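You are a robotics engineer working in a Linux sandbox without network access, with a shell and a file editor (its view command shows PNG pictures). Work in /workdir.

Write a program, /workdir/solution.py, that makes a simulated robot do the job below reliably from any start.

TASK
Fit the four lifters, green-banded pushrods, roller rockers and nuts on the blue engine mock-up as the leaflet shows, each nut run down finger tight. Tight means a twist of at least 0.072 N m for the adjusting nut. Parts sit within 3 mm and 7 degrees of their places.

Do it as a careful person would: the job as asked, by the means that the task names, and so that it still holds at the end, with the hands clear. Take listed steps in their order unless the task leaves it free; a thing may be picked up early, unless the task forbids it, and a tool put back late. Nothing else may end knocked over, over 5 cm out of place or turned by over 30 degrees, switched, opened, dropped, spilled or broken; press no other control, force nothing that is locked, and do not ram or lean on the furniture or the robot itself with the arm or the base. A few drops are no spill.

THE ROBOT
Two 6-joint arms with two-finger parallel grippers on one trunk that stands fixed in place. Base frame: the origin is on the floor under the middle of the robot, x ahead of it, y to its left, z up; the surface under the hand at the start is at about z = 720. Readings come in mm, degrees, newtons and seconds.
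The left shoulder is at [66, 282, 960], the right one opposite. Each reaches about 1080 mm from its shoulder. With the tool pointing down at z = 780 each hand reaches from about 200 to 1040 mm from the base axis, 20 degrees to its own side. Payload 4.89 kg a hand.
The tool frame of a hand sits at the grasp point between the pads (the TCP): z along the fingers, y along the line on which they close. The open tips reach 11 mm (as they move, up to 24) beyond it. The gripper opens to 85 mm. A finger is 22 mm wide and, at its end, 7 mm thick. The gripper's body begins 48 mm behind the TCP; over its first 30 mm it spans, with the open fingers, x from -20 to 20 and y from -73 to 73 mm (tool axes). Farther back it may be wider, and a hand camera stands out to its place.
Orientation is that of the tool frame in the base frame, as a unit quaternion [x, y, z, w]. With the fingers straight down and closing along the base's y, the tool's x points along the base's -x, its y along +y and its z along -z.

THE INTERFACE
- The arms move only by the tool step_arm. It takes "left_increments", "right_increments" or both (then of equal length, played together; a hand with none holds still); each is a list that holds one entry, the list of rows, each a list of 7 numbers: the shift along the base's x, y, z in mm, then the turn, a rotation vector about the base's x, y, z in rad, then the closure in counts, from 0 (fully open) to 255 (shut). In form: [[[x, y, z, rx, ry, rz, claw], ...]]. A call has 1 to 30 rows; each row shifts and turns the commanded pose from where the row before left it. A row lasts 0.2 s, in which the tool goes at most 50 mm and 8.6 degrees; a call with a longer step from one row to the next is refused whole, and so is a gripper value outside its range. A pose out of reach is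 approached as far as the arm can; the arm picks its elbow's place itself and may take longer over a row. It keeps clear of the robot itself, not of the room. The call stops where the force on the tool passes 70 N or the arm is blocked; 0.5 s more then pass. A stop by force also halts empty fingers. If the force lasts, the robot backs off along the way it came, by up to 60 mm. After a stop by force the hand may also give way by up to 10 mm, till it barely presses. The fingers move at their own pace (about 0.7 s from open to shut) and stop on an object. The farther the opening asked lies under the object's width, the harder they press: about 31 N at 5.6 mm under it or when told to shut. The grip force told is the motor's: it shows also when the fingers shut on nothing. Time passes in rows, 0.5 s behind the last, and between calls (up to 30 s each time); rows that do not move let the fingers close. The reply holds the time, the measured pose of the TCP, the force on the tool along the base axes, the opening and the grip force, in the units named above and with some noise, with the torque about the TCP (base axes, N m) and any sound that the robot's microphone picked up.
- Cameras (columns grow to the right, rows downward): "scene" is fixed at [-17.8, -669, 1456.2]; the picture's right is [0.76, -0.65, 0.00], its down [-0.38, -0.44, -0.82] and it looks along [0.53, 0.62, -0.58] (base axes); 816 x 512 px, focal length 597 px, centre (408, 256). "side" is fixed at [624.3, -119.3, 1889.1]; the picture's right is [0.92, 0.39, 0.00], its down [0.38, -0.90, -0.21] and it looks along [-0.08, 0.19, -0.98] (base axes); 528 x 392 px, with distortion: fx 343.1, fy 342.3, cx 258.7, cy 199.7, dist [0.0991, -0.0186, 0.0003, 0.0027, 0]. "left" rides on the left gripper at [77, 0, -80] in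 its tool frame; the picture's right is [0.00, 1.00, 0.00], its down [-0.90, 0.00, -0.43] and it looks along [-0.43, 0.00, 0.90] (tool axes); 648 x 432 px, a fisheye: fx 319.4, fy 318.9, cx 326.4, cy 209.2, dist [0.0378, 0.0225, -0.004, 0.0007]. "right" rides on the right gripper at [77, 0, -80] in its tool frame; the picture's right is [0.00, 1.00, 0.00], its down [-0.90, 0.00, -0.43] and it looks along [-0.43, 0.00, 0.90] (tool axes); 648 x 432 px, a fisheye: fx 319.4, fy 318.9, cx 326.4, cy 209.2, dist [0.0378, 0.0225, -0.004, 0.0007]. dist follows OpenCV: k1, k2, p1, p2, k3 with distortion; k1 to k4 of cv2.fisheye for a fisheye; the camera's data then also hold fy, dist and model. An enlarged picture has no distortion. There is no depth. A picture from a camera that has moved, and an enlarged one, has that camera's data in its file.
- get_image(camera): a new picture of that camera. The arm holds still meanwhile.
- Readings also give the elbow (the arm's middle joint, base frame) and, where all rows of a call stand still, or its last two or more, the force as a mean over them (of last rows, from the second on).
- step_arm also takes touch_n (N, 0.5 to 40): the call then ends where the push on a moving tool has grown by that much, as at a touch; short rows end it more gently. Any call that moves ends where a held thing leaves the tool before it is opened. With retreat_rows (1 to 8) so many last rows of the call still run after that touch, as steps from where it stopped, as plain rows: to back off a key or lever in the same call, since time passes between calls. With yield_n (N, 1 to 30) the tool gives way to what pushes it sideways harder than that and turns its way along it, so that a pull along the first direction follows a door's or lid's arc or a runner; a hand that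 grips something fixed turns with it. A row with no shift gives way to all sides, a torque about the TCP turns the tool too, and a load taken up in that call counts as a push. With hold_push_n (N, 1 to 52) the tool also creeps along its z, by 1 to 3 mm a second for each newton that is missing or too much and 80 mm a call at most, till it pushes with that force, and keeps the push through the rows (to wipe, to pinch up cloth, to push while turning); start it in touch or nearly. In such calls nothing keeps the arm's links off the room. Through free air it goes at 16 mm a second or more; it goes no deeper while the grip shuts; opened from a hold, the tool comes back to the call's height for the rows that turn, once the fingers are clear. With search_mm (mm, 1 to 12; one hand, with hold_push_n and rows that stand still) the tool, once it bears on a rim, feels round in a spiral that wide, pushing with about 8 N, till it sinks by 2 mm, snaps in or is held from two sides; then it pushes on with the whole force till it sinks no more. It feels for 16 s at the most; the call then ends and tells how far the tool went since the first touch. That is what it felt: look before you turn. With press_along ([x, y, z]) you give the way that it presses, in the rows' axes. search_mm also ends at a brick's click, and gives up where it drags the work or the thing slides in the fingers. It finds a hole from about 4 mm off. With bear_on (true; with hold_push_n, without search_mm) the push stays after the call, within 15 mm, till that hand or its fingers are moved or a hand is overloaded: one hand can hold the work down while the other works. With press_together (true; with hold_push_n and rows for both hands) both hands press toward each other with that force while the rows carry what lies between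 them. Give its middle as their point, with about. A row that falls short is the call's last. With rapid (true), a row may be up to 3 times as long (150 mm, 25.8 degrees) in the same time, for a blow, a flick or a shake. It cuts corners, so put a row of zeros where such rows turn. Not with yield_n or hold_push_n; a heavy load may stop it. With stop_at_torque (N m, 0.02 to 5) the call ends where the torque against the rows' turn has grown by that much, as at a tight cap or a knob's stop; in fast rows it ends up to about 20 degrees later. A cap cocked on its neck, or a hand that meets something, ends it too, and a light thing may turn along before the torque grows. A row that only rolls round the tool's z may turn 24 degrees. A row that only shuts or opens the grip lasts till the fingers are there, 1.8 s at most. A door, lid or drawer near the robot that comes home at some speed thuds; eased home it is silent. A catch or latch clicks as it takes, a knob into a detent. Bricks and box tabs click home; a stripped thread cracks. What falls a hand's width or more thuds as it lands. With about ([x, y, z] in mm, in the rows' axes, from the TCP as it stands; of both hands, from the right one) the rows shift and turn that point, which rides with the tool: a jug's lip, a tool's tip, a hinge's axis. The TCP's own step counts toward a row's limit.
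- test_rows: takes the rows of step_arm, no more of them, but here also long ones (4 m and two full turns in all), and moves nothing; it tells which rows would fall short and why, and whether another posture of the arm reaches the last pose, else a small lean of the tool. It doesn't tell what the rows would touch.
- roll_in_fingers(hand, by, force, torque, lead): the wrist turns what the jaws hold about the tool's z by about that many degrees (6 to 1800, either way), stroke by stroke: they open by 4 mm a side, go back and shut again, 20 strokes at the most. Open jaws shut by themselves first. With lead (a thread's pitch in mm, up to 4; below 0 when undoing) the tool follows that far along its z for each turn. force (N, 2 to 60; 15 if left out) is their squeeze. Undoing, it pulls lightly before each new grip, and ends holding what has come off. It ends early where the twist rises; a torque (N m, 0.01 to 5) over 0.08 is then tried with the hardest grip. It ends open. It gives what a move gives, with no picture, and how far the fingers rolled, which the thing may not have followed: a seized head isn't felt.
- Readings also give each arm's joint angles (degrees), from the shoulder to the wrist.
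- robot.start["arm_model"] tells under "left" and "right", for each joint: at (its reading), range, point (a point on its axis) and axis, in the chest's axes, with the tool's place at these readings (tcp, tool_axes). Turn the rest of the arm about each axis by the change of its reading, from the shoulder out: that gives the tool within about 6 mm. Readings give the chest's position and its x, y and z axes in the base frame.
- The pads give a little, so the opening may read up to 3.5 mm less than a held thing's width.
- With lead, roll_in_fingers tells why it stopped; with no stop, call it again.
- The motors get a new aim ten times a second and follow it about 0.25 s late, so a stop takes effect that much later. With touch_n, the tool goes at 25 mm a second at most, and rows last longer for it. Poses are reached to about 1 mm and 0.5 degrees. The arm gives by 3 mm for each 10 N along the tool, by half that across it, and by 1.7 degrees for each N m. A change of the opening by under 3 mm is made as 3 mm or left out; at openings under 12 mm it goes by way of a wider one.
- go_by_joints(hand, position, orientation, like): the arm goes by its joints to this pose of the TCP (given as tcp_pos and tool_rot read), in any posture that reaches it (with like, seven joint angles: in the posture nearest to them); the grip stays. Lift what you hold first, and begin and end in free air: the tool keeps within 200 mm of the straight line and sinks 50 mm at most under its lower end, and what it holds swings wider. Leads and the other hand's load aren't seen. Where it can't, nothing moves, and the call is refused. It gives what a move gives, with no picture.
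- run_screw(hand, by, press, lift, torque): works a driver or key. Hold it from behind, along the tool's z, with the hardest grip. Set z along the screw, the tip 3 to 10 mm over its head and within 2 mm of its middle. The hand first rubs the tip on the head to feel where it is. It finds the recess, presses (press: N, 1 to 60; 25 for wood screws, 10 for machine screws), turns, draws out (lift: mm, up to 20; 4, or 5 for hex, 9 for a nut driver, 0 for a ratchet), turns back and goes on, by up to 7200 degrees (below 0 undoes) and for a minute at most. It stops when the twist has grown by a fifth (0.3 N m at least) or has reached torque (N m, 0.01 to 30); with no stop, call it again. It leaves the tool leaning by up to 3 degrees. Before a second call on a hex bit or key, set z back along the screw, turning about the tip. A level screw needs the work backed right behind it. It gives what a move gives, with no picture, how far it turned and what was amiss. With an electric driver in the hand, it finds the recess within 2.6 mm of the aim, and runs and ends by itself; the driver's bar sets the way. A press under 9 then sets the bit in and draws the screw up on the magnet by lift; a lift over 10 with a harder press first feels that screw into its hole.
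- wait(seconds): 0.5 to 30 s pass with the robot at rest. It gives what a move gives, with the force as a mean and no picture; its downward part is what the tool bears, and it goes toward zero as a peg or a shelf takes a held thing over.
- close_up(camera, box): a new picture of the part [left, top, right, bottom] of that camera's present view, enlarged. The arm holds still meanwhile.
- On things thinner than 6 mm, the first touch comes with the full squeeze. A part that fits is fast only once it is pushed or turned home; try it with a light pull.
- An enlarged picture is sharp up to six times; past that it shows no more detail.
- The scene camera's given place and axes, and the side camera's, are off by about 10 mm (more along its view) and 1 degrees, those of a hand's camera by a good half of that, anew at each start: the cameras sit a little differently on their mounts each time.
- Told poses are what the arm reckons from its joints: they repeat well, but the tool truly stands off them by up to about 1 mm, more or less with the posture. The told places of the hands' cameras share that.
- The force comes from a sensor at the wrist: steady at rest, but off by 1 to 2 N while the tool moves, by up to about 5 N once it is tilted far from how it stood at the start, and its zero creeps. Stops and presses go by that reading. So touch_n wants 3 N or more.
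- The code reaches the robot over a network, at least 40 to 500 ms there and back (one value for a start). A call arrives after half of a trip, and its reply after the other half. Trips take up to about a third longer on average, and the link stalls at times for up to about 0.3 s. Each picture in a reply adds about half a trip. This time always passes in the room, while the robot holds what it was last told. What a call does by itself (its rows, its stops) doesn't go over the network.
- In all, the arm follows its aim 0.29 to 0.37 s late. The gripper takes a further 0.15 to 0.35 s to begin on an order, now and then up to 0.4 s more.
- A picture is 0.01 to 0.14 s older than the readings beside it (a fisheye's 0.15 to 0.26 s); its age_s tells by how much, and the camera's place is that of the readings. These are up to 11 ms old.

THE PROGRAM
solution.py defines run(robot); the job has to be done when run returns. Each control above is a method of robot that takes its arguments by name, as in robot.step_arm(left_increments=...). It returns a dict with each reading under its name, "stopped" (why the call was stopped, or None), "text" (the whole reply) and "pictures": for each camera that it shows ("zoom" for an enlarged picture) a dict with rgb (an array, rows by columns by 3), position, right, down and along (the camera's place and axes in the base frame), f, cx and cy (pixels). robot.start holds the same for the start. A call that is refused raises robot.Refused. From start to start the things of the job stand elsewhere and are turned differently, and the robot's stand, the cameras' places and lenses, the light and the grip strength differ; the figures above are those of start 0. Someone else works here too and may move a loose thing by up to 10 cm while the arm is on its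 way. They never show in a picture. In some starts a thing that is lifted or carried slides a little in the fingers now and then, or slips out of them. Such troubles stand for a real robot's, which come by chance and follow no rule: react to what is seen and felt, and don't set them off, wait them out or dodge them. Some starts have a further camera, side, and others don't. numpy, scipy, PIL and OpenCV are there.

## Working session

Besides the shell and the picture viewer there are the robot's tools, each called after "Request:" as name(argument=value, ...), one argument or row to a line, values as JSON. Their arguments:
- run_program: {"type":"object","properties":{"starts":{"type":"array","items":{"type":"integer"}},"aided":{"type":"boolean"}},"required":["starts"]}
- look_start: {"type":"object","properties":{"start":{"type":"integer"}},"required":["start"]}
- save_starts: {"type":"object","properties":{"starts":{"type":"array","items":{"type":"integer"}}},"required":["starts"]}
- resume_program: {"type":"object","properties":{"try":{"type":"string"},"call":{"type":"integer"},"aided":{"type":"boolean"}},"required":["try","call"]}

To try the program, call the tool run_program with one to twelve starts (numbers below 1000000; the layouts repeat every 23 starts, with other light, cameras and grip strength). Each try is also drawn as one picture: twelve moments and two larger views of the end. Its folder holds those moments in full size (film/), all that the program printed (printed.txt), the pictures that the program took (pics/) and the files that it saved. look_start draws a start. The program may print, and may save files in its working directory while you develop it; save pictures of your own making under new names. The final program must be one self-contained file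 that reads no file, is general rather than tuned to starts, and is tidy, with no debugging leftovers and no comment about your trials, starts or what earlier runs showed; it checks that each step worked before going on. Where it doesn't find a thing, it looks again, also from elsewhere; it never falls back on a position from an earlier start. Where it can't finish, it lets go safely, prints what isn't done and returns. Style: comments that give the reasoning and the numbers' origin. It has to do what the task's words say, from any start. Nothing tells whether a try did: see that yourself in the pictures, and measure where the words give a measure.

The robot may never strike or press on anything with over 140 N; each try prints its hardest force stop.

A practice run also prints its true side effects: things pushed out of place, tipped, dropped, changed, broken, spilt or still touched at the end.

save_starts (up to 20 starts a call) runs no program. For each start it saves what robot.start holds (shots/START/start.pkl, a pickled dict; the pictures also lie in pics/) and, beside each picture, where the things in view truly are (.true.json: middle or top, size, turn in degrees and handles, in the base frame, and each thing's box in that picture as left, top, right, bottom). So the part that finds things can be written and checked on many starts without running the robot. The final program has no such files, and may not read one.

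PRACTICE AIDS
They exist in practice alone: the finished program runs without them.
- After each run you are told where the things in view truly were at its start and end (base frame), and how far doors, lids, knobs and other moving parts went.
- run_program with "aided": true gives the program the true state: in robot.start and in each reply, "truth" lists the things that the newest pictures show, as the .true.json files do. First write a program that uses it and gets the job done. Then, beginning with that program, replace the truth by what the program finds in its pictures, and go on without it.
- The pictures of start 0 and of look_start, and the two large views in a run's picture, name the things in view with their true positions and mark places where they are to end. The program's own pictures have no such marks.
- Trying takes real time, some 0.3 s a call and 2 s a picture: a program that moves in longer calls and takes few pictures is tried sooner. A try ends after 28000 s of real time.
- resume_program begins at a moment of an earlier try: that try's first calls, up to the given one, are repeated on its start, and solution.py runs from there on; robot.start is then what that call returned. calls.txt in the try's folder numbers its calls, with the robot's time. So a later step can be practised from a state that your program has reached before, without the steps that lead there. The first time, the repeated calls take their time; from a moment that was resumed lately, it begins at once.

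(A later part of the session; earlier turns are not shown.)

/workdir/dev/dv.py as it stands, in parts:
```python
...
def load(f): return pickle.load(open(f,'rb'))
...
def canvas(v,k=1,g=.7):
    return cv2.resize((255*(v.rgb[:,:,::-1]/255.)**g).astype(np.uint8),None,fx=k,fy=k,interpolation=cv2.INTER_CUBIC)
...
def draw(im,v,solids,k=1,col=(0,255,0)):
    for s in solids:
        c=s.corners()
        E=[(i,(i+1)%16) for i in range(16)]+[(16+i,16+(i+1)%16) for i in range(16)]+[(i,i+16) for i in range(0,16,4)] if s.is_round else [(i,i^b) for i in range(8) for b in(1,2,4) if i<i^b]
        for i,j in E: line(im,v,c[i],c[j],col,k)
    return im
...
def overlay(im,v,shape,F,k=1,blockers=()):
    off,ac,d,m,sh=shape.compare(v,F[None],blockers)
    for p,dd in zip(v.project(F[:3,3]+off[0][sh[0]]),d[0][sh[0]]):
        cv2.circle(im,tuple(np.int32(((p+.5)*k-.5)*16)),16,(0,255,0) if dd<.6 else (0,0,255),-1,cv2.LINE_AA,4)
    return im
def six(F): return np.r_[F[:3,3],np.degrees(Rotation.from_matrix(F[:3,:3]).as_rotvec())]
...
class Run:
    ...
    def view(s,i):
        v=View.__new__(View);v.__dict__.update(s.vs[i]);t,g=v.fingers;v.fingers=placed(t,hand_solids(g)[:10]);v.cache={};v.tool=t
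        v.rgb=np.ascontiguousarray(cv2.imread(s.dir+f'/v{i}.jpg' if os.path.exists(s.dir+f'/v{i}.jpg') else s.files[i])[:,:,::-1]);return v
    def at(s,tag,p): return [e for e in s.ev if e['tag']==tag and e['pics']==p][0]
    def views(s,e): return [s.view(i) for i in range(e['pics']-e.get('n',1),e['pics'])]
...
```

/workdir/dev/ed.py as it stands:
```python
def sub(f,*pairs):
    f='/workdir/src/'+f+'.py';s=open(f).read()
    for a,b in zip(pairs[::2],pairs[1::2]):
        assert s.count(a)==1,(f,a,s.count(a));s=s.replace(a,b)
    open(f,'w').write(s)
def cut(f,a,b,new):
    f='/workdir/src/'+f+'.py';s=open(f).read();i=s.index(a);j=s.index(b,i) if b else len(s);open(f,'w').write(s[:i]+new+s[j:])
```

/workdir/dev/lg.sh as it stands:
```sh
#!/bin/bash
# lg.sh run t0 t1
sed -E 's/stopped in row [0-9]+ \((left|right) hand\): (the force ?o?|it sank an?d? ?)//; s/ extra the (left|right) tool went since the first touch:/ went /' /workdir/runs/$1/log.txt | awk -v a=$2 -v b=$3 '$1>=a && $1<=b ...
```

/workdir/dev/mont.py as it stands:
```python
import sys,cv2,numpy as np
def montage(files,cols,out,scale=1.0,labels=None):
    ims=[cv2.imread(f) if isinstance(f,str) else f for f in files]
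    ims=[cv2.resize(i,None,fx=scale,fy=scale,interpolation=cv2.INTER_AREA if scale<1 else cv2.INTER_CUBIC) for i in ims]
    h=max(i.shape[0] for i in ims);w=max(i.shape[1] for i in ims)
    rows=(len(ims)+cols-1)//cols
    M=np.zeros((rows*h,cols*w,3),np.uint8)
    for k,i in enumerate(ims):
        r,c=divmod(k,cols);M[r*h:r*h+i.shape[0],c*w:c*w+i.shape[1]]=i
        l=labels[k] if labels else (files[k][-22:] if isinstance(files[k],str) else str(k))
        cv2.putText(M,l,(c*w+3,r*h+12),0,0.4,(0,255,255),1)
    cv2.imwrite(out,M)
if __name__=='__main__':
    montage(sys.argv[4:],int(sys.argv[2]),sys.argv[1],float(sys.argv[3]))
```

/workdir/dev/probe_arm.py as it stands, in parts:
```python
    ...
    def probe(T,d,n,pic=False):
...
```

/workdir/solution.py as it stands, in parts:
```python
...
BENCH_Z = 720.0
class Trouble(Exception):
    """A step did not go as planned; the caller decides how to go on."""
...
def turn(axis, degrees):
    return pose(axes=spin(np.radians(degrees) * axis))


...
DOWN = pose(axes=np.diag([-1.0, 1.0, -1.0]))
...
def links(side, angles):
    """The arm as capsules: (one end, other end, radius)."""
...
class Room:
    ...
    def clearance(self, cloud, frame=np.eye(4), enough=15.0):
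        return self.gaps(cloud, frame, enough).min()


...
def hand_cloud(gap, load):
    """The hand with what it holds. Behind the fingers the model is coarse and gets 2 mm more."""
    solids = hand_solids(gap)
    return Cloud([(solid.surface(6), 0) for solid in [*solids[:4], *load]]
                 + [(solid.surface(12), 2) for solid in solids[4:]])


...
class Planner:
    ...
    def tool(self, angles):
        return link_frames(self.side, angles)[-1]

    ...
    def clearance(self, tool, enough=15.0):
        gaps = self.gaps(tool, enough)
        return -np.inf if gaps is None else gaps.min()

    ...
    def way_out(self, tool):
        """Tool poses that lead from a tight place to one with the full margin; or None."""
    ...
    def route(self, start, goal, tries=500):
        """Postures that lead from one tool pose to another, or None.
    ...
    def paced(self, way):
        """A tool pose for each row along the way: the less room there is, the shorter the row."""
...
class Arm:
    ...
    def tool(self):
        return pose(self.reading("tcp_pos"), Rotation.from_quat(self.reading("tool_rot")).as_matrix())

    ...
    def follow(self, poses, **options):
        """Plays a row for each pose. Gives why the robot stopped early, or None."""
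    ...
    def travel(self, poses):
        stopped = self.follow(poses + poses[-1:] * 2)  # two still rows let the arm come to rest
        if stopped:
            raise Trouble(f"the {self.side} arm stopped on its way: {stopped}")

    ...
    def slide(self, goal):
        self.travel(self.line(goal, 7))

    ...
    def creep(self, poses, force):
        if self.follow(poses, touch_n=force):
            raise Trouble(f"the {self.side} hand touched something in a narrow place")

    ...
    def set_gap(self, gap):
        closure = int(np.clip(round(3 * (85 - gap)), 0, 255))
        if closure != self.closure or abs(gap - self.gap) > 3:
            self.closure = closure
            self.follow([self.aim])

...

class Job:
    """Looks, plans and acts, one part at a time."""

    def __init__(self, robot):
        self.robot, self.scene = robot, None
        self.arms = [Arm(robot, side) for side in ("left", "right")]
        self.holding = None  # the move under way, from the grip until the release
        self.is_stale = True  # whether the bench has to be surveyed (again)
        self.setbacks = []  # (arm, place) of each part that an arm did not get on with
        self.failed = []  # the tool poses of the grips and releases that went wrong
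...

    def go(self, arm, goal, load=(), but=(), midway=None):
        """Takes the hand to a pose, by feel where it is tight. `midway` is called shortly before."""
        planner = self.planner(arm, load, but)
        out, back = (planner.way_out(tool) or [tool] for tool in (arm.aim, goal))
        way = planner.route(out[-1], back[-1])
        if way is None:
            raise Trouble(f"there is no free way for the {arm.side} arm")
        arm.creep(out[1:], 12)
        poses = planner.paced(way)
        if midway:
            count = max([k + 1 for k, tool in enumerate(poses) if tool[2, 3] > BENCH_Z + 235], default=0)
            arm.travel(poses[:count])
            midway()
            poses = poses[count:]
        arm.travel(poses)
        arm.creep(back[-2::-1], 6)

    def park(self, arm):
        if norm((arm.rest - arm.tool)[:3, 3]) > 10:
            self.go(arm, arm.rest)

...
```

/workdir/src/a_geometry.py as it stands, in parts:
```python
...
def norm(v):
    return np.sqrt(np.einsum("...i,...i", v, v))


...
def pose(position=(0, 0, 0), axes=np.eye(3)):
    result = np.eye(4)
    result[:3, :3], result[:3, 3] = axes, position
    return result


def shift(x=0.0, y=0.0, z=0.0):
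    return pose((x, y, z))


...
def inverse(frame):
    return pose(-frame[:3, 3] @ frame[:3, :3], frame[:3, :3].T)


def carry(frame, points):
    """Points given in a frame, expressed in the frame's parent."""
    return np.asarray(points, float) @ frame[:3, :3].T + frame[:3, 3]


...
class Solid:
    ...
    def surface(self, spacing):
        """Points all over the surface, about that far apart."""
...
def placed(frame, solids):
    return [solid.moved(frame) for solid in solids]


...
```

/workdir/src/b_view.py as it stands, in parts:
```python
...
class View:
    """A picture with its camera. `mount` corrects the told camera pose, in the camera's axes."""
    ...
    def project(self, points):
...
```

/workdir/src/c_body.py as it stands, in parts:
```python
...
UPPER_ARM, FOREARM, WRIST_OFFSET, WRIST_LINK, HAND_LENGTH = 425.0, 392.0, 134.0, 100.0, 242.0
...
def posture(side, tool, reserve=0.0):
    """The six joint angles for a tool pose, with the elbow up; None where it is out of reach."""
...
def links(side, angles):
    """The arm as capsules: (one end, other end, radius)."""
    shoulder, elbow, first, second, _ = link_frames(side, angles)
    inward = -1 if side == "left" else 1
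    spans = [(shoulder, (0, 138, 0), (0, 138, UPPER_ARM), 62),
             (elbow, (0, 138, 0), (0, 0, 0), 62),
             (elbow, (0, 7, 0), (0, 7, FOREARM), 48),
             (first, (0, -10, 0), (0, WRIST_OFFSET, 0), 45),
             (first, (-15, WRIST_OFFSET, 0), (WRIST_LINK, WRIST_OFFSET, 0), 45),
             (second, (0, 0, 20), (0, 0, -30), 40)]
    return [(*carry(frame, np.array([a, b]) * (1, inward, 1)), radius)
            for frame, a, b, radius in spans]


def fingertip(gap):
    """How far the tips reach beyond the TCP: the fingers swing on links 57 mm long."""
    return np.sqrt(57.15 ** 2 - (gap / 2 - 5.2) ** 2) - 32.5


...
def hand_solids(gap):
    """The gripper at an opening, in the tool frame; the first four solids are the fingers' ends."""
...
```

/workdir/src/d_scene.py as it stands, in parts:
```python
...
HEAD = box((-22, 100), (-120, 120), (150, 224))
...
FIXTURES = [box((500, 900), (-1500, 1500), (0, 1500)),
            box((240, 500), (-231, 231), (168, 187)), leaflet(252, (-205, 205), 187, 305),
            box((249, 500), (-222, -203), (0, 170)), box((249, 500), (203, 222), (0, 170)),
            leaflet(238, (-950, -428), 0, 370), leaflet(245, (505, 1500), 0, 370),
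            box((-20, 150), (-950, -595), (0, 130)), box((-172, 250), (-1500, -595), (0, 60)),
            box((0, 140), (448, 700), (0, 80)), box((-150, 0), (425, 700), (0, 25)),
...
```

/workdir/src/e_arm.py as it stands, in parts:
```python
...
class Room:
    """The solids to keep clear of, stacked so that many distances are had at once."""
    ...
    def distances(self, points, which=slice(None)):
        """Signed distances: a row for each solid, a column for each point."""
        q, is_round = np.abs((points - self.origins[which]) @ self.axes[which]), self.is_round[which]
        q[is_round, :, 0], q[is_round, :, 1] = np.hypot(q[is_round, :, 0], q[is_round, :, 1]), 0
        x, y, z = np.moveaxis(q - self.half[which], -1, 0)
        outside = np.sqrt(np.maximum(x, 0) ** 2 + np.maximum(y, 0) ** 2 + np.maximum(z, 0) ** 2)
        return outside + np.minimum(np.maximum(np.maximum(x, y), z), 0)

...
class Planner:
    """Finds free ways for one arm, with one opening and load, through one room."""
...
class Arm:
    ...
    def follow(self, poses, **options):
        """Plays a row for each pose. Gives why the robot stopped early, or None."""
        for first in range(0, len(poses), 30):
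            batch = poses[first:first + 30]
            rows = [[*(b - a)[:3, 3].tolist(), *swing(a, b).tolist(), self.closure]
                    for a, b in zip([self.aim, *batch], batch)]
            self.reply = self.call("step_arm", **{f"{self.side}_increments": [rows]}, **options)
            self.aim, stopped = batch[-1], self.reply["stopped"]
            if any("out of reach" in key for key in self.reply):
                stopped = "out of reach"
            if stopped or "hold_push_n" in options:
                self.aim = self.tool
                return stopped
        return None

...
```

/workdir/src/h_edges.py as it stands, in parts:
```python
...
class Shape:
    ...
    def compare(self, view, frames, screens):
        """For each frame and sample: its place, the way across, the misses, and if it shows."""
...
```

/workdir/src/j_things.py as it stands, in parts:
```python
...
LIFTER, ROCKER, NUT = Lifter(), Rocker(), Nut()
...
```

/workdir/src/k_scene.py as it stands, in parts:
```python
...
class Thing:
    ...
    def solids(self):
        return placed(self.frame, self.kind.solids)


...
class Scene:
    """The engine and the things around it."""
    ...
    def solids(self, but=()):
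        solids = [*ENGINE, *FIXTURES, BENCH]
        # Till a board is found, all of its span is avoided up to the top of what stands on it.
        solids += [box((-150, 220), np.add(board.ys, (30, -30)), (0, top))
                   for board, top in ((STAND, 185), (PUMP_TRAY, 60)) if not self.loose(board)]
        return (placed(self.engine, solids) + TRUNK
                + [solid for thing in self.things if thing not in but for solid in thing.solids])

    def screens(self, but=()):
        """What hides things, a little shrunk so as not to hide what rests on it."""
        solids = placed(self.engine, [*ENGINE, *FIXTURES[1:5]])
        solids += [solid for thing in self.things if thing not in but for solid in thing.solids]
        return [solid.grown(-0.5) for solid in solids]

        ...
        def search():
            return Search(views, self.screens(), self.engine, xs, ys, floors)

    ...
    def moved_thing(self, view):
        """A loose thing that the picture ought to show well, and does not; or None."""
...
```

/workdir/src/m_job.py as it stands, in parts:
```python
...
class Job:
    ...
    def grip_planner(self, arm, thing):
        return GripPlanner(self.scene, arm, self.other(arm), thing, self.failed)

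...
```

Request:
resume_program(
  try="022_start6",
  call=36,
)

```text
start 6: the program ran to its end; ended at 152 s after 6 calls; force stops 1, the hardest at 85 N; side effects: none; picture: runs/023_start6/film.png
truly, at the start (base frame, mm): solid lifter middle [769.0, 2.0, 745.0], turned 142.0 degrees; green-banded pushrod middle [612.0, 74.0, 809.0], turned -90.0 degrees; roller rocker middle [415.0, -356.0, 739.0], turned 74.0 degrees; solid lifter middle [729.0, -93.0, 745.0], turned 80.0 degrees; green-banded pushrod middle [612.0, -22.0, 809.0], turned -90.0 degrees; roller rocker middle [541.0, -482.0, 751.0], turned -6.0 degrees; solid lifter middle [598.0, -72.0, 745.0], turned -44.0 degrees; green-banded pushrod middle [677.0, 74.0, 809.0], turned -90.0 degrees; roller rocker middle [493.0, -390.0, 739.0], turned 141.0 degrees; solid lifter middle [424.0, 74.0, 745.0], turned -149.0 degrees; green-banded pushrod middle [677.0, 26.0, 809.0], turned -90.0 degrees; roller rocker middle [732.0, -593.0, 739.0], turned -173.0 degrees; adjusting nut middle [561.0, -583.0, 728.0], turned -37.0 degrees; adjusting nut middle [706.0, -379.0, 728.0], turned -22.0 degrees; adjusting nut middle [489.0, -597.0, 728.0], turned -35.0 degrees; adjusting nut middle [734.0, -492.0, 728.0], turned 109.0 degrees
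truly, at the end (base frame, mm): solid lifter middle [769.0, 2.0, 745.0], turned 142.0 degrees; green-banded pushrod middle [612.0, 74.0, 809.0], turned -90.0 degrees; roller rocker middle [415.0, -356.0, 739.0], turned 74.0 degrees; solid lifter middle [729.0, -93.0, 745.0], turned 80.0 degrees; green-banded pushrod middle [612.0, -22.0, 809.0], turned -90.0 degrees; roller rocker middle [541.0, -482.0, 751.0], turned -6.0 degrees; solid lifter middle [598.0, -72.0, 745.0], turned -44.0 degrees; green-banded pushrod middle [677.0, 74.0, 809.0], turned -90.0 degrees; roller rocker middle [493.0, -390.0, 739.0], turned 141.0 degrees; solid lifter middle [424.0, 74.0, 745.0], turned -149.0 degrees; green-banded pushrod middle [677.0, 26.0, 809.0], turned -90.0 degrees; roller rocker middle [732.0, -593.0, 739.0], turned -173.0 degrees; adjusting nut middle [561.0, -583.0, 728.0], turned -37.0 degrees; adjusting nut middle [706.0, -379.0, 728.0], turned -22.0 degrees; adjusting nut middle [489.0, -597.0, 728.0], turned -35.0 degrees; adjusting nut middle [734.0, -492.0, 728.0], turned 109.0 degrees
clock: 139.6; left_tcp_pos: [299.1, 601.4, 1229.8]; left_tool_rot: [-0.002, 1.0, 0.001, -0.001]; left_ft_force: [-0.4, -0.3, -0.3]; left_ft_torque: [0.03, -0.05, -0.02]; left_finger_gap: 85.1; left_gripper_force: 0.1; left_joint angles: [-63.4, -27.9, 0.0, 97.6, 69.7, 90.1, -63.3]; left_elbow: [-23.0, 238.9, 1336.0]; right_tcp_pos: [742.4, -324.2, 802.6]; right_tool_rot: [0.877, -0.479, -0.022, -0.018]; right_ft_force: [-0.2, -0.5, 0.2]; right_ft_torque: [0.03, -0.01, -0.02]; right_finger_gap: 85.1; right_gripper_force: 0.0; right_joint angles: [-4.4, 39.5, 0.0, 88.5, 126.5, 87.1, -127.1]; right_elbow: [330.0, -432.9, 1288.1]; right joints allow a turn about the tool's z of: [300.0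, -50.0]; chest position: [0.1, 0.4, 960.0]; chest axes: [[1.0, 0.0012, -0.0001], [-0.0012, 1.0, -0.0001], [0.0001, 0.0001, 1.0]]; hardest press of base, trunk or arm so far: 33 N; stops so far: 1, the hardest at 85 N; stopped in ro
```

```bash
cd /workdir && cat > tmp/u4.py <<'E'
exec(open('dev/dv.py').read())
T,q,g=load('runs/023_start6/probe.pkl');E=shift(568,-230,720);S=Scene(E).solids();room=Room(S)
print(six(inverse(E)@T))
for k,s in enumerate(hand_solids(85)):
    P=carry(T,s.surface(4));D=room.distances(P);i,jj=np.unravel_index(D.argmin(),D.shape)
    if D.min()<30: print(k,D.min().round(),carry(inverse(E),P[jj]).round(),'solid',carry(inverse(E),S[i].frame[:3,3]).round())
f=sorted(glob.glob('runs/023_start6/pics/*zoom.png'))[-2:];ims=[]
for x in f:
    d=json.load(open(x[:-3]+'json'));d['rgb']=cv2.imread(x)[:,:,::-1];v=View(d,Run('021_start6').ev[0]['arms'][0][1]);ims.append(draw(canvas(v,1,.55),v,placed(T,hand_solids(85)[16:])+placed(E,FIXTURES[1:2]+[HEAD])))
cv2.imwrite('tmp/o.png',np.hstack(ims))
E
OMP_NUM_THREADS=1 python -W ignore tmp/u4.py
```

```text
[ 174.4   -94.2    82.6  -156.12   85.27    3.92]
0 16.0 [ 127. -111.   72.] solid [44.  0. 79.]
2 13.0 [ 124. -117.   79.] solid [44.  0. 79.]
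4 2.0 [ 112. -121.  115.] solid [44.  0. 79.]
6 7.0 [ 118. -109.  115.] solid [44.  0. 79.]
8 3.0 [ 111. -122.  127.] solid [44.  0. 79.]
9 -2.0 [242. -73. 171.] solid [370.   0. 178.]
10 16.0 [ 120. -127.  161.] solid [44.  0. 79.]
11 8.0 [232. -70. 169.] solid [370.   0. 178.]
12 2.0 [ 113. -120.  120.] solid [44.  0. 79.]
14 12.0 [ 111. -125.  170.] solid [ 39.   0. 187.]
15 -2.0 [242. -73. 170.] solid [370.   0. 178.]
17 19.0 [221. -94. 186.] solid [370.   0. 178.]
18 22.0 [218. -99. 186.] solid [370.   0. 178.]
20 29.0 [132. -64. 170.] solid [44.  0. 79.]
21 16.0 [ 224. -158.  188.] solid [370.   0. 178.]
22 -1.0 [ 241. -171.  183.] solid [370.   0. 178.]
```

View /workdir/tmp/o.png

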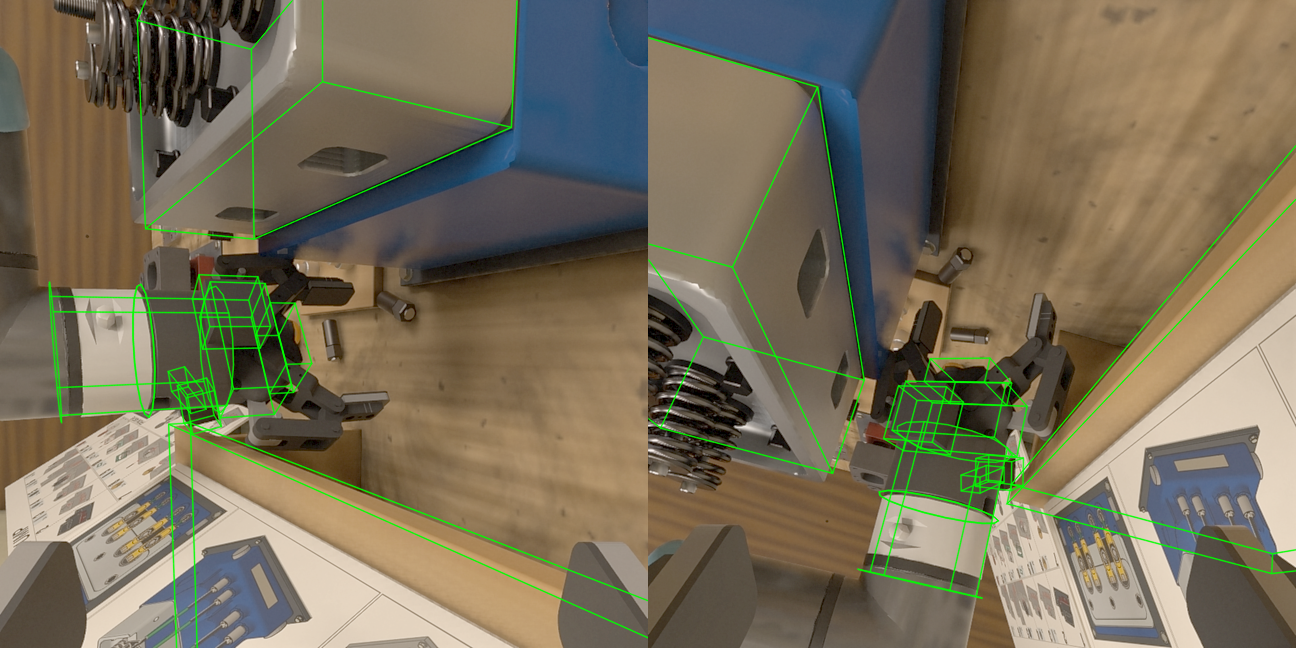

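```bash
cd /workdir && python - <<'E'
exec(open('dev/ed.py').read())
cut('m_job','    def go(self','    def park(','''    def go(self, arm, goal, load=(), but=(), midway=None):
        """Takes the hand to a pose, by feel where it is tight. `midway` is called shortly before."""
        planner = self.planner(arm, load, but)
        out, back = planner.way_out(arm.aim) or [arm.aim], planner.way_out(goal)
        way = back and planner.clearance(goal) > -3 and planner.route(out[-1], back[-1])
        if not way:
            raise Trouble(f"there is no free way for the {arm.side} arm")
        poses = planner.paced(way)
        narrow = count_through(poses, lambda tool: planner.clearance(tool) < 7)
        arm.creep(out[1:] + poses[:narrow], 12)
        high = max(narrow, count_through(poses, lambda tool: not midway or tool[2, 3] > BENCH_Z + 235))
        arm.travel(poses[narrow:high])
        if midway:
            midway()
        arm.travel(poses[high:])
        arm.creep(back[-2::-1], 6)

''')
sub('m_job','''class Job:
''','''def count_through(items, test):
    """How many items there are up to and including the last one that passes the test."""
    return max((k + 1 for k, item in enumerate(items) if test(item)), default=0)


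class Job:
''')
E
cat > dev/probe_arm.py <<'E'

def run(robot):
    import pickle
    np.set_printoptions(precision=1,suppress=True,linewidth=200)
    job=Job(robot);E=shift(568,-230,720);job.scene=Scene(E);L,A=job.arms;job.park(L);out=[];A.set_gap(20)
    room=Room(job.scene.solids())
    def probe(T,d,n):
        try:
            job.go(A,T)
        except Trouble as t:
            print('no way',t);return
        hit=None
        for k in range(n):
            if room.clearance(hand_cloud(20,()),shift(*d)@A.aim)<2: break
            s=A.follow([shift(*d)@A.aim]*2);hit=[k for k in A.reply if 'leant' in k]
            if hit or s: break
        q=A.angles
        print(carry(inverse(E),A.tool[:3,3]),hit,s,[round((room.distances(np.linspace(a,b,40))).min(),1) for a,b,r in links('right',q)[2:]])
        out.append((A.tool,q,hit))
        A.slide(T)
    for x,y,z,tilt in ((175,-100,75,0),(175,-40,75,0),(175,20,80,0),(150,-100,80,0),(200,-100,70,-8),(165,-100,70,8),(175,100,80,0)):
        probe(E@shift(x,y,z)@turn(Y,tilt)@turn(Z,-90)@DOWN,(0,0,-1.5),40)
    job.park(A);pickle.dump(out,open('probe.pkl','wb'))
E
cat src/*.py dev/probe_arm.py > solution.py
```

```text
(no output)
```

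Request:
run_program(
  starts=[6],
  aided=true,
)

```text
start 6: the program ran to its end; ended at 26 s after 3 calls; force stops 0; side effects: none; picture: runs/024_start6/film.png
truly, at the start (base frame, mm): solid lifter middle [769.0, 2.0, 745.0], turned 142.0 degrees; green-banded pushrod middle [612.0, 74.0, 809.0], turned -90.0 degrees; roller rocker middle [415.0, -356.0, 739.0], turned 74.0 degrees; solid lifter middle [729.0, -93.0, 745.0], turned 80.0 degrees; green-banded pushrod middle [612.0, -22.0, 809.0], turned -90.0 degrees; roller rocker middle [541.0, -482.0, 751.0], turned -6.0 degrees; solid lifter middle [598.0, -72.0, 745.0], turned -44.0 degrees; green-banded pushrod middle [677.0, 74.0, 809.0], turned -90.0 degrees; roller rocker middle [493.0, -390.0, 739.0], turned 141.0 degrees; solid lifter middle [424.0, 74.0, 745.0], turned -149.0 degrees; green-banded pushrod middle [677.0, 26.0, 809.0], turned -90.0 degrees; roller rocker middle [732.0, -593.0, 739.0], turned -173.0 degrees; adjusting nut middle [561.0, -583.0, 728.0], turned -37.0 degrees; adjusting nut middle [706.0, -379.0, 728.0], turned -22.0 degrees; adjusting nut middle [489.0, -597.0, 728.0], turned -35.0 degrees; adjusting nut middle [734.0, -492.0, 728.0], turned 109.0 degrees
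truly, at the end (base frame, mm): solid lifter middle [769.0, 2.0, 745.0], turned 142.0 degrees; green-banded pushrod middle [612.0, 74.0, 809.0], turned -90.0 degrees; roller rocker middle [415.0, -356.0, 739.0], turned 74.0 degrees; solid lifter middle [729.0, -93.0, 745.0], turned 80.0 degrees; green-banded pushrod middle [612.0, -22.0, 809.0], turned -90.0 degrees; roller rocker middle [541.0, -482.0, 751.0], turned -6.0 degrees; solid lifter middle [598.0, -72.0, 745.0], turned -44.0 degrees; green-banded pushrod middle [677.0, 74.0, 809.0], turned -90.0 degrees; roller rocker middle [493.0, -390.0, 739.0], turned 141.0 degrees; solid lifter middle [424.0, 74.0, 745.0], turned -149.0 degrees; green-banded pushrod middle [677.0, 26.0, 809.0], turned -90.0 degrees; roller rocker middle [732.0, -593.0, 739.0], turned -173.0 degrees; adjusting nut middle [561.0, -583.0, 728.0], turned -37.0 degrees; adjusting nut middle [706.0, -379.0, 728.0], turned -22.0 degrees; adjusting nut middle [489.0, -597.0, 728.0], turned -35.0 degrees; adjusting nut middle [734.0, -492.0, 728.0], turned 109.0 degrees
no way there is no free way for the right arm
no way there is no free way for the right arm
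no way there is no free way for the right arm
no way there is no free way for the right arm
no way there is no free way for the right arm
no way there is no free way for the right arm
no way there is no free way for the right arm
```

```bash
cd /workdir && cat > tmp/u5.py <<'E'
exec(open('dev/dv.py').read())
E=shift(568,-230,720);S=Scene(E).solids();room=Room(S);P=Planner('right',room,20)
for yaw in (-90,90):
  for x,y,z,tilt in ((175,-100,75,0),(175,-40,75,0),(175,20,80,0),(150,-100,80,0),(200,-100,70,-8),(165,-100,70,8),(175,100,80,0)):
    T=E@shift(x,y,z)@turn(Y,tilt)@turn(Z,yaw)@DOWN;print(posture('right',T,-20),P.clearance(T),bool(P.way_out(T)))
E
OMP_NUM_THREADS=1 python -W ignore tmp/u5.py
```

```text
[ -3.71  39.94  89.46 129.41  90.    86.29] -3.4812716411134943 True
[  1.34  41.05  87.35 128.4   90.    91.34] -3.4812716411134943 True
[  6.28  42.31  84.02 126.34  90.    96.28] -3.4812716411134943 True
[ -3.85  36.9   94.23 131.13  90.    86.15] -17.418435981839366 False
[ -3.76  41.03  91.48 140.49  89.48  86.28] -18.09972668764427 True
[ -3.58  42.06  84.24 118.31  90.5   86.45] -3.322334624205496 True
[ 12.6   45.44  78.03 123.47  90.   102.6 ] -21.926783751370294 True
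[ -3.71  39.94  89.46 129.41  90.   -93.71] -3.4812716411134943 True
[  1.34  41.05  87.35 128.4   90.   -88.66] -3.4812716411134943 True
[  6.28  42.31  84.02 126.34  90.   -83.72] -3.4812716411134943 True
[ -3.85  36.9   94.23 131.13  90.   -93.85] -17.418435981839366 False
[ -3.76  41.03  91.48 140.49  89.48 -93.72] -18.09972668764427 True
[ -3.58  42.06  84.24 118.31  90.5  -93.55] -3.322334624205496 True
[ 12.6   45.44  78.03 123.47  90.   -77.4 ] -15.0 True
```

```bash
cd /workdir && python - <<'E'
s=open('dev/probe_arm.py').read()
s=s.replace("probe(E@shift(x,y,z)@turn(Y,tilt)@turn(Z,-90)@DOWN,(0,0,-1.5),40)","P=job.planner(A);probe(max((E@shift(x,y,z)@turn(Y,tilt)@turn(Z,yaw)@DOWN for yaw in range(0,360,10) for x in range(140,215,3)),key=P.clearance),(0,0,-1.5),40)").replace("(150,-100,80,0),","").replace(",(175,100,80,0)",",(175,60,90,0)")
open('dev/probe_arm.py','w').write(s)
E
cat src/*.py dev/probe_arm.py > solution.py
```

```text
(no output)
```

Request:
run_program(
  starts=[6],
)

```text
start 6: the program ran to its end; ended at 237 s after 85 calls; force stops 0; side effects: none; picture: runs/025_start6/film.png
truly, at the start (base frame, mm): solid lifter middle [769.0, 2.0, 745.0], turned 142.0 degrees; green-banded pushrod middle [612.0, 74.0, 809.0], turned -90.0 degrees; roller rocker middle [415.0, -356.0, 739.0], turned 74.0 degrees; solid lifter middle [729.0, -93.0, 745.0], turned 80.0 degrees; green-banded pushrod middle [612.0, -22.0, 809.0], turned -90.0 degrees; roller rocker middle [541.0, -482.0, 751.0], turned -6.0 degrees; solid lifter middle [598.0, -72.0, 745.0], turned -44.0 degrees; green-banded pushrod middle [677.0, 74.0, 809.0], turned -90.0 degrees; roller rocker middle [493.0, -390.0, 739.0], turned 141.0 degrees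; solid lifter middle [424.0, 74.0, 745.0], turned -149.0 degrees; green-banded pushrod middle [677.0, 26.0, 809.0], turned -90.0 degrees; roller rocker middle [732.0, -593.0, 739.0], turned -173.0 degrees; adjusting nut middle [561.0, -583.0, 728.0], turned -37.0 degrees; adjusting nut middle [706.0, -379.0, 728.0], turned -22.0 degrees; adjusting nut middle [489.0, -597.0, 728.0], turned -35.0 degrees; adjusting nut middle [734.0, -492.0, 728.0], turned 109.0 degrees
truly, at the end (base frame, mm): solid lifter middle [769.0, 2.0, 745.0], turned 142.0 degrees; green-banded pushrod middle [612.0, 74.0, 809.0], turned -90.0 degrees; roller rocker middle [415.0, -356.0, 739.0], turned 74.0 degrees; solid lifter middle [729.0, -93.0, 745.0], turned 80.0 degrees; green-banded pushrod middle [612.0, -22.0, 809.0], turned -90.0 degrees; roller rocker middle [541.0, -482.0, 751.0], turned -6.0 degrees; solid lifter middle [598.0, -72.0, 745.0], turned -44.0 degrees; green-banded pushrod middle [677.0, 74.0, 809.0], turned -90.0 degrees; roller rocker middle [493.0, -390.0, 739.0], turned 141.0 degrees; solid lifter middle [424.0, 74.0, 745.0], turned -149.0 degrees; green-banded pushrod middle [677.0, 26.0, 809.0], turned -90.0 degrees; roller rocker middle [732.0, -593.0, 739.0], turned -173.0 degrees; adjusting nut middle [561.0, -583.0, 728.0], turned -37.0 degrees; adjusting nut middle [706.0, -379.0, 728.0], turned -22.0 degrees; adjusting nut middle [489.0, -597.0, 728.0], turned -35.0 degrees; adjusting nut middle [734.0, -492.0, 728.0], turned 109.0 degrees
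[185.3 -99.8  54.7] ['the right forearm leant on something, up to 5 N'] None [np.float64(117.6), np.float64(54.7), np.float64(44.6), np.float64(91.0)]
[185.6 -40.5  57.6] ['the right forearm leant on something, up to 16 N'] None [np.float64(82.1), np.float64(55.4), np.float64(46.0), np.float64(92.5)]
[181.6  19.9  59.5] [] None [np.float64(66.8), np.float64(56.5), np.float64(49.7), np.float64(89.2)]
no way there is no free way for the right arm
[ 166.9 -100.3   60.7] [] None [np.float64(127.8), np.float64(78.6), np.float64(70.1), np.float64(87.0)]
[178.8  60.1  68.7] [] None [np.float64(72.1), np.float64(59.9), np.float64(52.7), np.float64(90.8)]
```

```bash
cd /workdir && python - <<'E'
exec(open('dev/ed.py').read())
sub('c_body','(0, 7, FOREARM), 48)','(0, 7, FOREARM), 59)','(first, (0, -10, 0), (0, WRIST_OFFSET, 0), 45)','(first, (0, -10, 0), (0, WRIST_OFFSET, 0), 50)')
sub('e_arm','''            if any("out of reach" in key for key in self.reply):
                stopped = "out of reach"
            if stopped or "hold_push_n" in options:
                self.aim = self.tool
                return stopped
''','''            warnings = [key for key in self.reply if "out of reach" in key or "leant on" in key]
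            if stopped or warnings or "hold_push_n" in options:
                self.aim = self.tool
                if warnings:
                    raise Trouble(warnings[0])
                return stopped
''')
E
cat > tmp/u6.py <<'E'
exec(open('dev/dv.py').read())
import re
for n in (0,1,2,4,6,7,8,12):
    for l in open(f'runs/021_start{n}/log.txt'):
        m=re.search(r'in_hand (\S+) slid (\S+) (\S+) \[err (\S+)',l)
        if m and (norm(np.array(m[2].split(','),float))>1.8 or norm(np.array(m[4].split(','),float))>2.2 or float(m[1])<.5): print(n,l.strip())
    R=Run(f'021_start{n}');L=open(R.dir+'/log.txt').read()
    for p,name in re.findall(r'p(\d+) TROUBLE a (.*) is no longer',L):
        e=R.at('trouble',int(p));j=R.job(e);v=R.view(int(p)-1);t=j.scene.moved_thing(v)
        if t is None: print(n,p,'none');continue
        nxt=[x for x in R.ev if x['tag']=='stock' and x['pics']>int(p)][0]
        d=min([norm(f[:3,3]-t.frame[:3,3]) for k,f,s,st in nxt['things'] if k==t.kind.name]+[999])
        _,_,dist,_,sh=t.kind.shape.compare(v,t.frame[None],j.scene.screens([t]))
        print(n,p,name,carry(inverse(e['E']),t.middle).round(),'moved',round(d),'shown',sh.sum(),len(sh[0]),'share',np.mean(dist[sh]<2.5).round(2),'px/mm',round(v.scale(t.middle),2),'dist',norm(v.eye-t.middle).round(),v.project(t.middle).round())
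E
OMP_NUM_THREADS=1 python -W ignore tmp/u6.py; dev/lg.sh 021_start8 2560 2620; dev/lg.sh 021_start7 380 660
```

```text
0 1118 p133 in_hand 0.72 slid -0.4,-1.9,-0.2 0.4 [err -0.4,0.2,0.8 tilt 0/1]
0 1757 p227 in_hand 0.61 slid 4.1,0.0,-3.2 0.4 [err 0.0,-0.3,0.5 tilt 3/4]
0 1959 p264 in_hand 0.66 slid 4.3,0.4,-1.9 3.6 [err -3.1,0.8,-3.4 tilt 3/0]
0 2379 p300 in_hand 0.75 slid -0.4,-2.2,-0.2 0.7 [err -1.1,0.4,0.9 tilt 0/1]
0 2731 p313 in_hand 0.72 slid -0.9,-2.8,-0.4 0.4 [err 0.2,0.9,-0.4 tilt 0/1]
1 1732 p219 in_hand 0.53 slid -0.2,3.1,-0.1 0.3 [err 0.4,-0.6,0.6 tilt 0/1]
1 90 rocker [ -87. -385.   18.] moved 0 shown 45 126 share 0.27 px/mm 0.61 dist 766.0 [473. 540.]
1 296 nut [ -8. 505.  56.] moved 8 shown 64 88 share 0.27 px/mm 1.75 dist 227.0 [333. 289.]
1 330 nut [-33. 509.  43.] moved 28 shown 62 88 share 0.03 px/mm 3.68 dist 173.0 [323. 272.]
2 116 rocker [184.   3.  21.] moved 1 shown 36 126 share 0.36 px/mm 0.75 dist 539.0 [348. 417.]
4 846 p127 in_hand 0.58 slid -0.1,2.2,-0.0 0.8 [err -0.6,-0.1,0.0 tilt 1/1]
4 1312 p179 in_hand 0.72 slid 2.2,0.2,-2.7 5.5 [err -3.6,0.4,-0.7 tilt 6/0]
6 757 p97 in_hand 0.76 slid 0.1,2.0,0.0 0.0 [err 0.2,0.1,-0.3 tilt 0/0]
7 366 p57 in_hand 0.57 slid -0.4,-2.2,-0.2 0.1 [err 1.5,-0.8,0.0 tilt 0/2]
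8 905 p157 in_hand 0.70 slid -0.1,4.3,-0.0 0.9 [err -0.2,-1.4,0.4 tilt 1/1]
8 1259 p219 in_hand 0.48 slid 0.1,0.1,0.0 0.2 [err -0.2,-1.0,0.3 tilt 0/0]
8 54 peg board [  -8. -266.   10.] moved 0 shown 40 164 share 0.22 px/mm 1.13 dist 505.0 [86. -1.]
8 112 pushrod stand [ 20. 239.  30.] moved 0 shown 51 116 share 0.39 px/mm 0.83 dist 630.0 [ 85. 593.]
8 164 pushrod [ 47. 186.  90.] moved 3 shown 54 84 share 0.13 px/mm 2.01 dist 231.0 [232. 117.]
12 1539 p193 in_hand 0.71 slid -0.1,-1.8,-0.0 0.3 [err -0.3,-0.5,-0.1 tilt 0/0]
12 1664 p205 in_hand 0.21 slid 0.0,-1.2,0.0 0.4 [err -13.0,0.1,15.1 tilt 0/1]
12 1715 p208 in_hand 0.66 slid 4.1,0.0,19.0 1.0 [err 0.4,-0.2,-0.1 tilt 1/1]
12 2438 p346 in_hand 0.70 slid -1.8,0.0,0.8 2.0 [err 0.2,0.2,-0.8 tilt 3/2]
12 2490 p349 in_hand 0.71 slid 2.9,0.0,-2.3 1.7 [err 0.3,-0.0,0.3 tilt 5/4]
12 54 peg board [   8. -254.   10.] moved 0 shown 37 164 share 0.32 px/mm 1.45 dist 403.0 [610.  21.]
12 158 rocker [   8. -254.   10.] moved 0 shown 50 164 share 0.34 px/mm 0.65 dist 682.0 [491. 466.]
2575 p321 measure nut True 3 0.90 -113,-82,9 [err 1.4,0.1,0.1 tilt 89/90]
2575 p322 choose right st None cost 20.2 w 15 gaps 85 28 grip 21,-0,1,-0,-92,-2 lean 3>3 PINCH 610cpu
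2618 p324 TROUBLE the fingers shut to 0.0 mm, which is not on the nut
380 p57  stop l 4 n short -1.9,0.9,25.8 at -61,30,135 F 0,-0,0
388 p57  went [0.8, -0.1, -0.1]
388 p57  stop l   short 0.9,-0.7,-27.6 at -60,29,107 F -1,0,1
411 p60 seat lifter 34.0 0.83 -52.5,33.7,71.2,0.2,-1.0,30.0  [err 0.5,0.4,-0.8 tilt 1/0]
447 p63 measure lifter True 3 0.85 179,201,25 [err -0.1,0.8,-1.1 tilt 1/0]
447 p64 choose left st -34.0 cost 7.3 w 22 gaps 35 35 grip -12,0,32,0,142,0 lean 37>38 168cpu
486 p66 took gap 21.6 sc 0.78 trim 0.2,-0.2,0.4 dev -0.3,-1.0,-0.9
508 p67 in_hand 0.74 slid -0.5,1.0,-0.2 0.1 [err 0.3,0.5,0.1 tilt 0/0]
548 p70 seat lifter -34.0 0.80 -52.4,-34.2,71.5,-0.6,-1.5,15.0  [err 0.7,0.5,-0.4 tilt 2/0]
569 p73 measure lifter True 3 0.92 42,154,31 [err 0.0,0.8,-1.1 tilt 16/16]
569 p74 choose left None 219cpu
651 p77 measure lifter True 3 0.90 41,153,31 [err -0.1,-0.1,-0.9 tilt 16/16]
651 p78 choose right None 257cpu
```

```bash
cd /workdir && dev/lg.sh 021_start12 1480 1755; dev/lg.sh 021_start0 1900 2030; cat > tmp/u7.py <<'E'
exec(open('dev/dv.py').read())
ims=[]
def crop(im,v,P,half,k=2,size=400):
    u,w=np.int32(v.project(P)*k);r=int(v.scale(P)*k*half);im=cv2.copyMakeBorder(im,900,900,900,900,0);return cv2.resize(im[900+w-r:900+w+r,900+u-r:900+u+r],(size,size),interpolation=cv2.INTER_AREA)
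for n,p in (('021_start0',264),('021_start4',179),('021_start12',205)):
    R=Run(n);e=R.at('in_hand',p);V=[R.view(i) for i in range(p-3,p)]
    for v in V: ims.append(crop(overlay(canvas(v,2),v,ROCKER.shape,e['fit'][0],2),v,e['fit'][0][:3,3],60))
cv2.imwrite('tmp/o.png',np.vstack([np.hstack(ims[i:i+3]) for i in(0,3,6)]))
E
OMP_NUM_THREADS=1 python -W ignore tmp/u7.py; sed -n '/^def crop/,+1p' tmp/u7.py >> dev/dv.py
```

```text
1501 p189 measure pushrod True 3 0.91 151,233,90 [err 0.6,-0.2,-0.2 tilt 2/2]
1501 p190 choose left st -76.0 cost 6.5 w 8 gaps 21 21 grip 4,0,88,-0,-165,-0 lean 13>5 415cpu
1528 p192 took gap 8.0 sc 0.33 trim 2.6,0.5,-0.5 dev -0.4,1.5,0.9
1539 p193 in_hand 0.71 slid -0.1,-1.8,-0.0 0.3 [err -0.3,-0.5,-0.1 tilt 0/0]
1582 p196 seat pushrod -76.0 0.67 -38.0,-76.3,175.2,1.3,11.0,15.0  [err 0.0,-1.0,0.2 tilt 11/11]
1613 p199 measure rocker True 3 0.85 -58,-382,20 [err 1.1,-0.2,0.0 tilt 45/45]
1613 p200 choose right st 76.0 cost 6.5 w 26 gaps 39 39 grip -9,0,16,-174,0,-47 lean 15>30 425cpu
1636 p202 took gap 26.0 sc 0.69 trim -0.1,0.1,0.1 dev 0.5,1.1,3.9
1664 p205 in_hand 0.21 slid 0.0,-1.2,0.0 0.4 [err -13.0,0.1,15.1 tilt 0/1]
1675 p205  stop r 4  short 2.5,-0.5,41.1 at -11,76,312 F -0,-2,-0
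1692 p205  went [7.8, 1.9, -1.9]
1692 p205  stop r  short 7.6,1.9,-2.1 at -4,78,309 F 0,-1,0
1715 p208 in_hand 0.66 slid 4.1,0.0,19.0 1.0 [err 0.4,-0.2,-0.1 tilt 1/1]
1732 p208  stop r 4  short -0.7,0.2,3.0 at -26,76,287 F -2,-1,-1
1753 p211 seat rocker None 0.55 0.9,74.9,256.6,-1.9,-2.4,-0.8  [err 1.3,-0.7,2.1 tilt 3/0]
1753 p211 TROUBLE a part does not sit in its place
1905 p258 measure rocker True 3 0.84 -32,-249,32 [err 0.8,1.1,-0.1 tilt 45/45]
1905 p259 choose right st -34.0 cost 9.8 w 26 gaps 39 39 grip -16,0,9,0,120,0 lean 15>60 451cpu
1924 p261 took gap 26.0 sc 0.45 trim -0.3,-0.1,-0.3 dev -0.0,-0.3,-0.6
1959 p264 in_hand 0.66 slid 4.3,0.4,-1.9 3.6 [err -3.1,0.8,-3.4 tilt 3/0]
1969 p264  stop r 4  short -0.9,0.2,27.5 at -12,-34,290 F -4,-1,-3
1975 p264  went [-1.9, -0.1, -26.2]
1975 p264  stop r  short -2.8,-0.3,-27.4 at -15,-34,263 F -2,-1,-2
1994 p267 seat rocker -34.0 0.69 0.4,-33.6,254.3,2.6,-1.9,0.8  [err 0.5,0.9,-0.1 tilt 3/1]
2010 p270 measure rocker True 3 0.85 -87,-277,31 [err 0.9,0.3,-0.8 tilt 45/45]
2010 p271 choose right st 34.0 cost 11.2 w 26 gaps 39 31 grip -9,0,16,-174,0,-47 lean 15>30 460cpu
2030 p273 took gap 26.0 sc 0.76 trim -0.3,0.1,0.2 dev -0.2,-1.0,-0.0
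```

View /workdir/tmp/o.png

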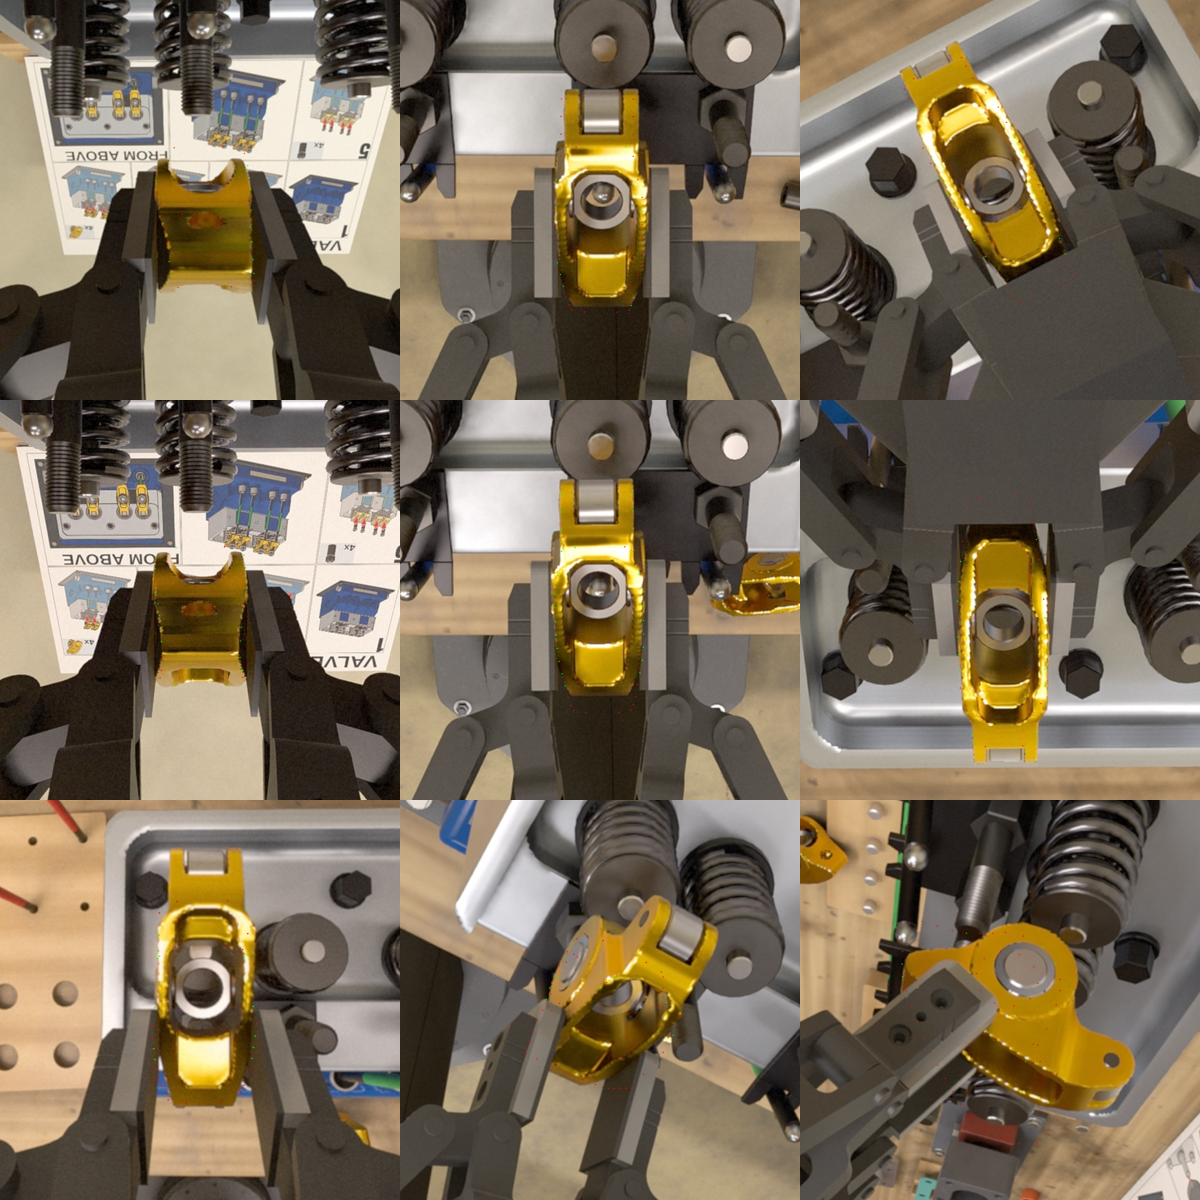

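```bash
cd /workdir && cat > tmp/u8.py <<'E'
exec(open('dev/dv.py').read())
ims=[]
for n,p in (('021_start7',73),('021_start8',321)):
    R=Run(n);e=R.at('measure',p);V=R.views(e)
    if n[-1]=='8': V[2]=R.view(323)
    for v in V: ims.append(cv2.resize(canvas(v),(400,400),interpolation=cv2.INTER_AREA))
cv2.imwrite('tmp/o.png',np.vstack([np.hstack(ims[i:i+3]) for i in(0,3)]))
R=Run('021_start7');e=R.at('choose',74);j=R.job(e);t=j.scene.things[e['i']];Ei=inverse(e['E'])
for x in j.scene.things:
    if norm(x.middle-t.middle)<130: print(x.kind.name,six(Ei@x.frame).round(),x.frame[:3,2])
for arm in j.arms:
    P=j.grip_planner(arm,t);room=Room(P.solids+t.solids)
    def tool(x): return pose(carry(t.frame,20*Z))@turn(Z,x[0])@turn(X,x[1])@turn(Y,x[2])@DOWN@shift(x[3],x[4],x[5]-fingertip(25))
    for y0 in range(0,360,90):
        b=differential_evolution(lambda x:-max(-99,Planner(arm.side,room,28).clearance(tool(x),8)),[(y0-45,y0+45),(-25,25),(-80,80),(-8,8),(-1,1),(0,10)],popsize=8,maxiter=50,polish=False,seed=1)
        print(arm.side,round(-b.fun,1),b.x.round())
E
OMP_NUM_THREADS=1 python -W ignore tmp/u8.py
```

```text
pushrod stand [ -7. 242.   0.   0.   0.  -8.] [ 0. -0.  1.]
red-banded pushrod [ 88. 182.  94.  -1.   2.  -8.] [0.03 0.01 1.  ]
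red-banded pushrod [ 30. 238.  94.  -0.   2.  -8.] [0.03 0.01 1.  ]
pushrod [ 94. 230.  90.  -1.   1.  -8.] [0.03 0.01 1.  ]
pushrod [ 24. 191.  90.  -0.   2.  -8.] [0.03 0.   1.  ]
lifter [ 42. 154.  31. -16.   4.  30.] [0.   0.28 0.96]
lifter [-53.  77.  71.   0.   0.  -0.] [0. 0. 1.]
left -0.3 [-39.  -5. -61.  -7.   1.   3.]
left 0.2 [125.   2.  58.  -6.   0.   1.]
left -0.8 [137.   2.  62.   1.   0.   2.]
left 0.0 [308.  -4. -58.   0.   1.   0.]
right -0.2 [-21. -19.   3.   5.  -1.   0.]
right -2.0 [132.  20.  -6.   1.  -1.   8.]
right -1.8 [173.  16.  65.  -8.   1.   1.]
right -1.9 [281. -20.  -5.   1.   0.  10.]
```

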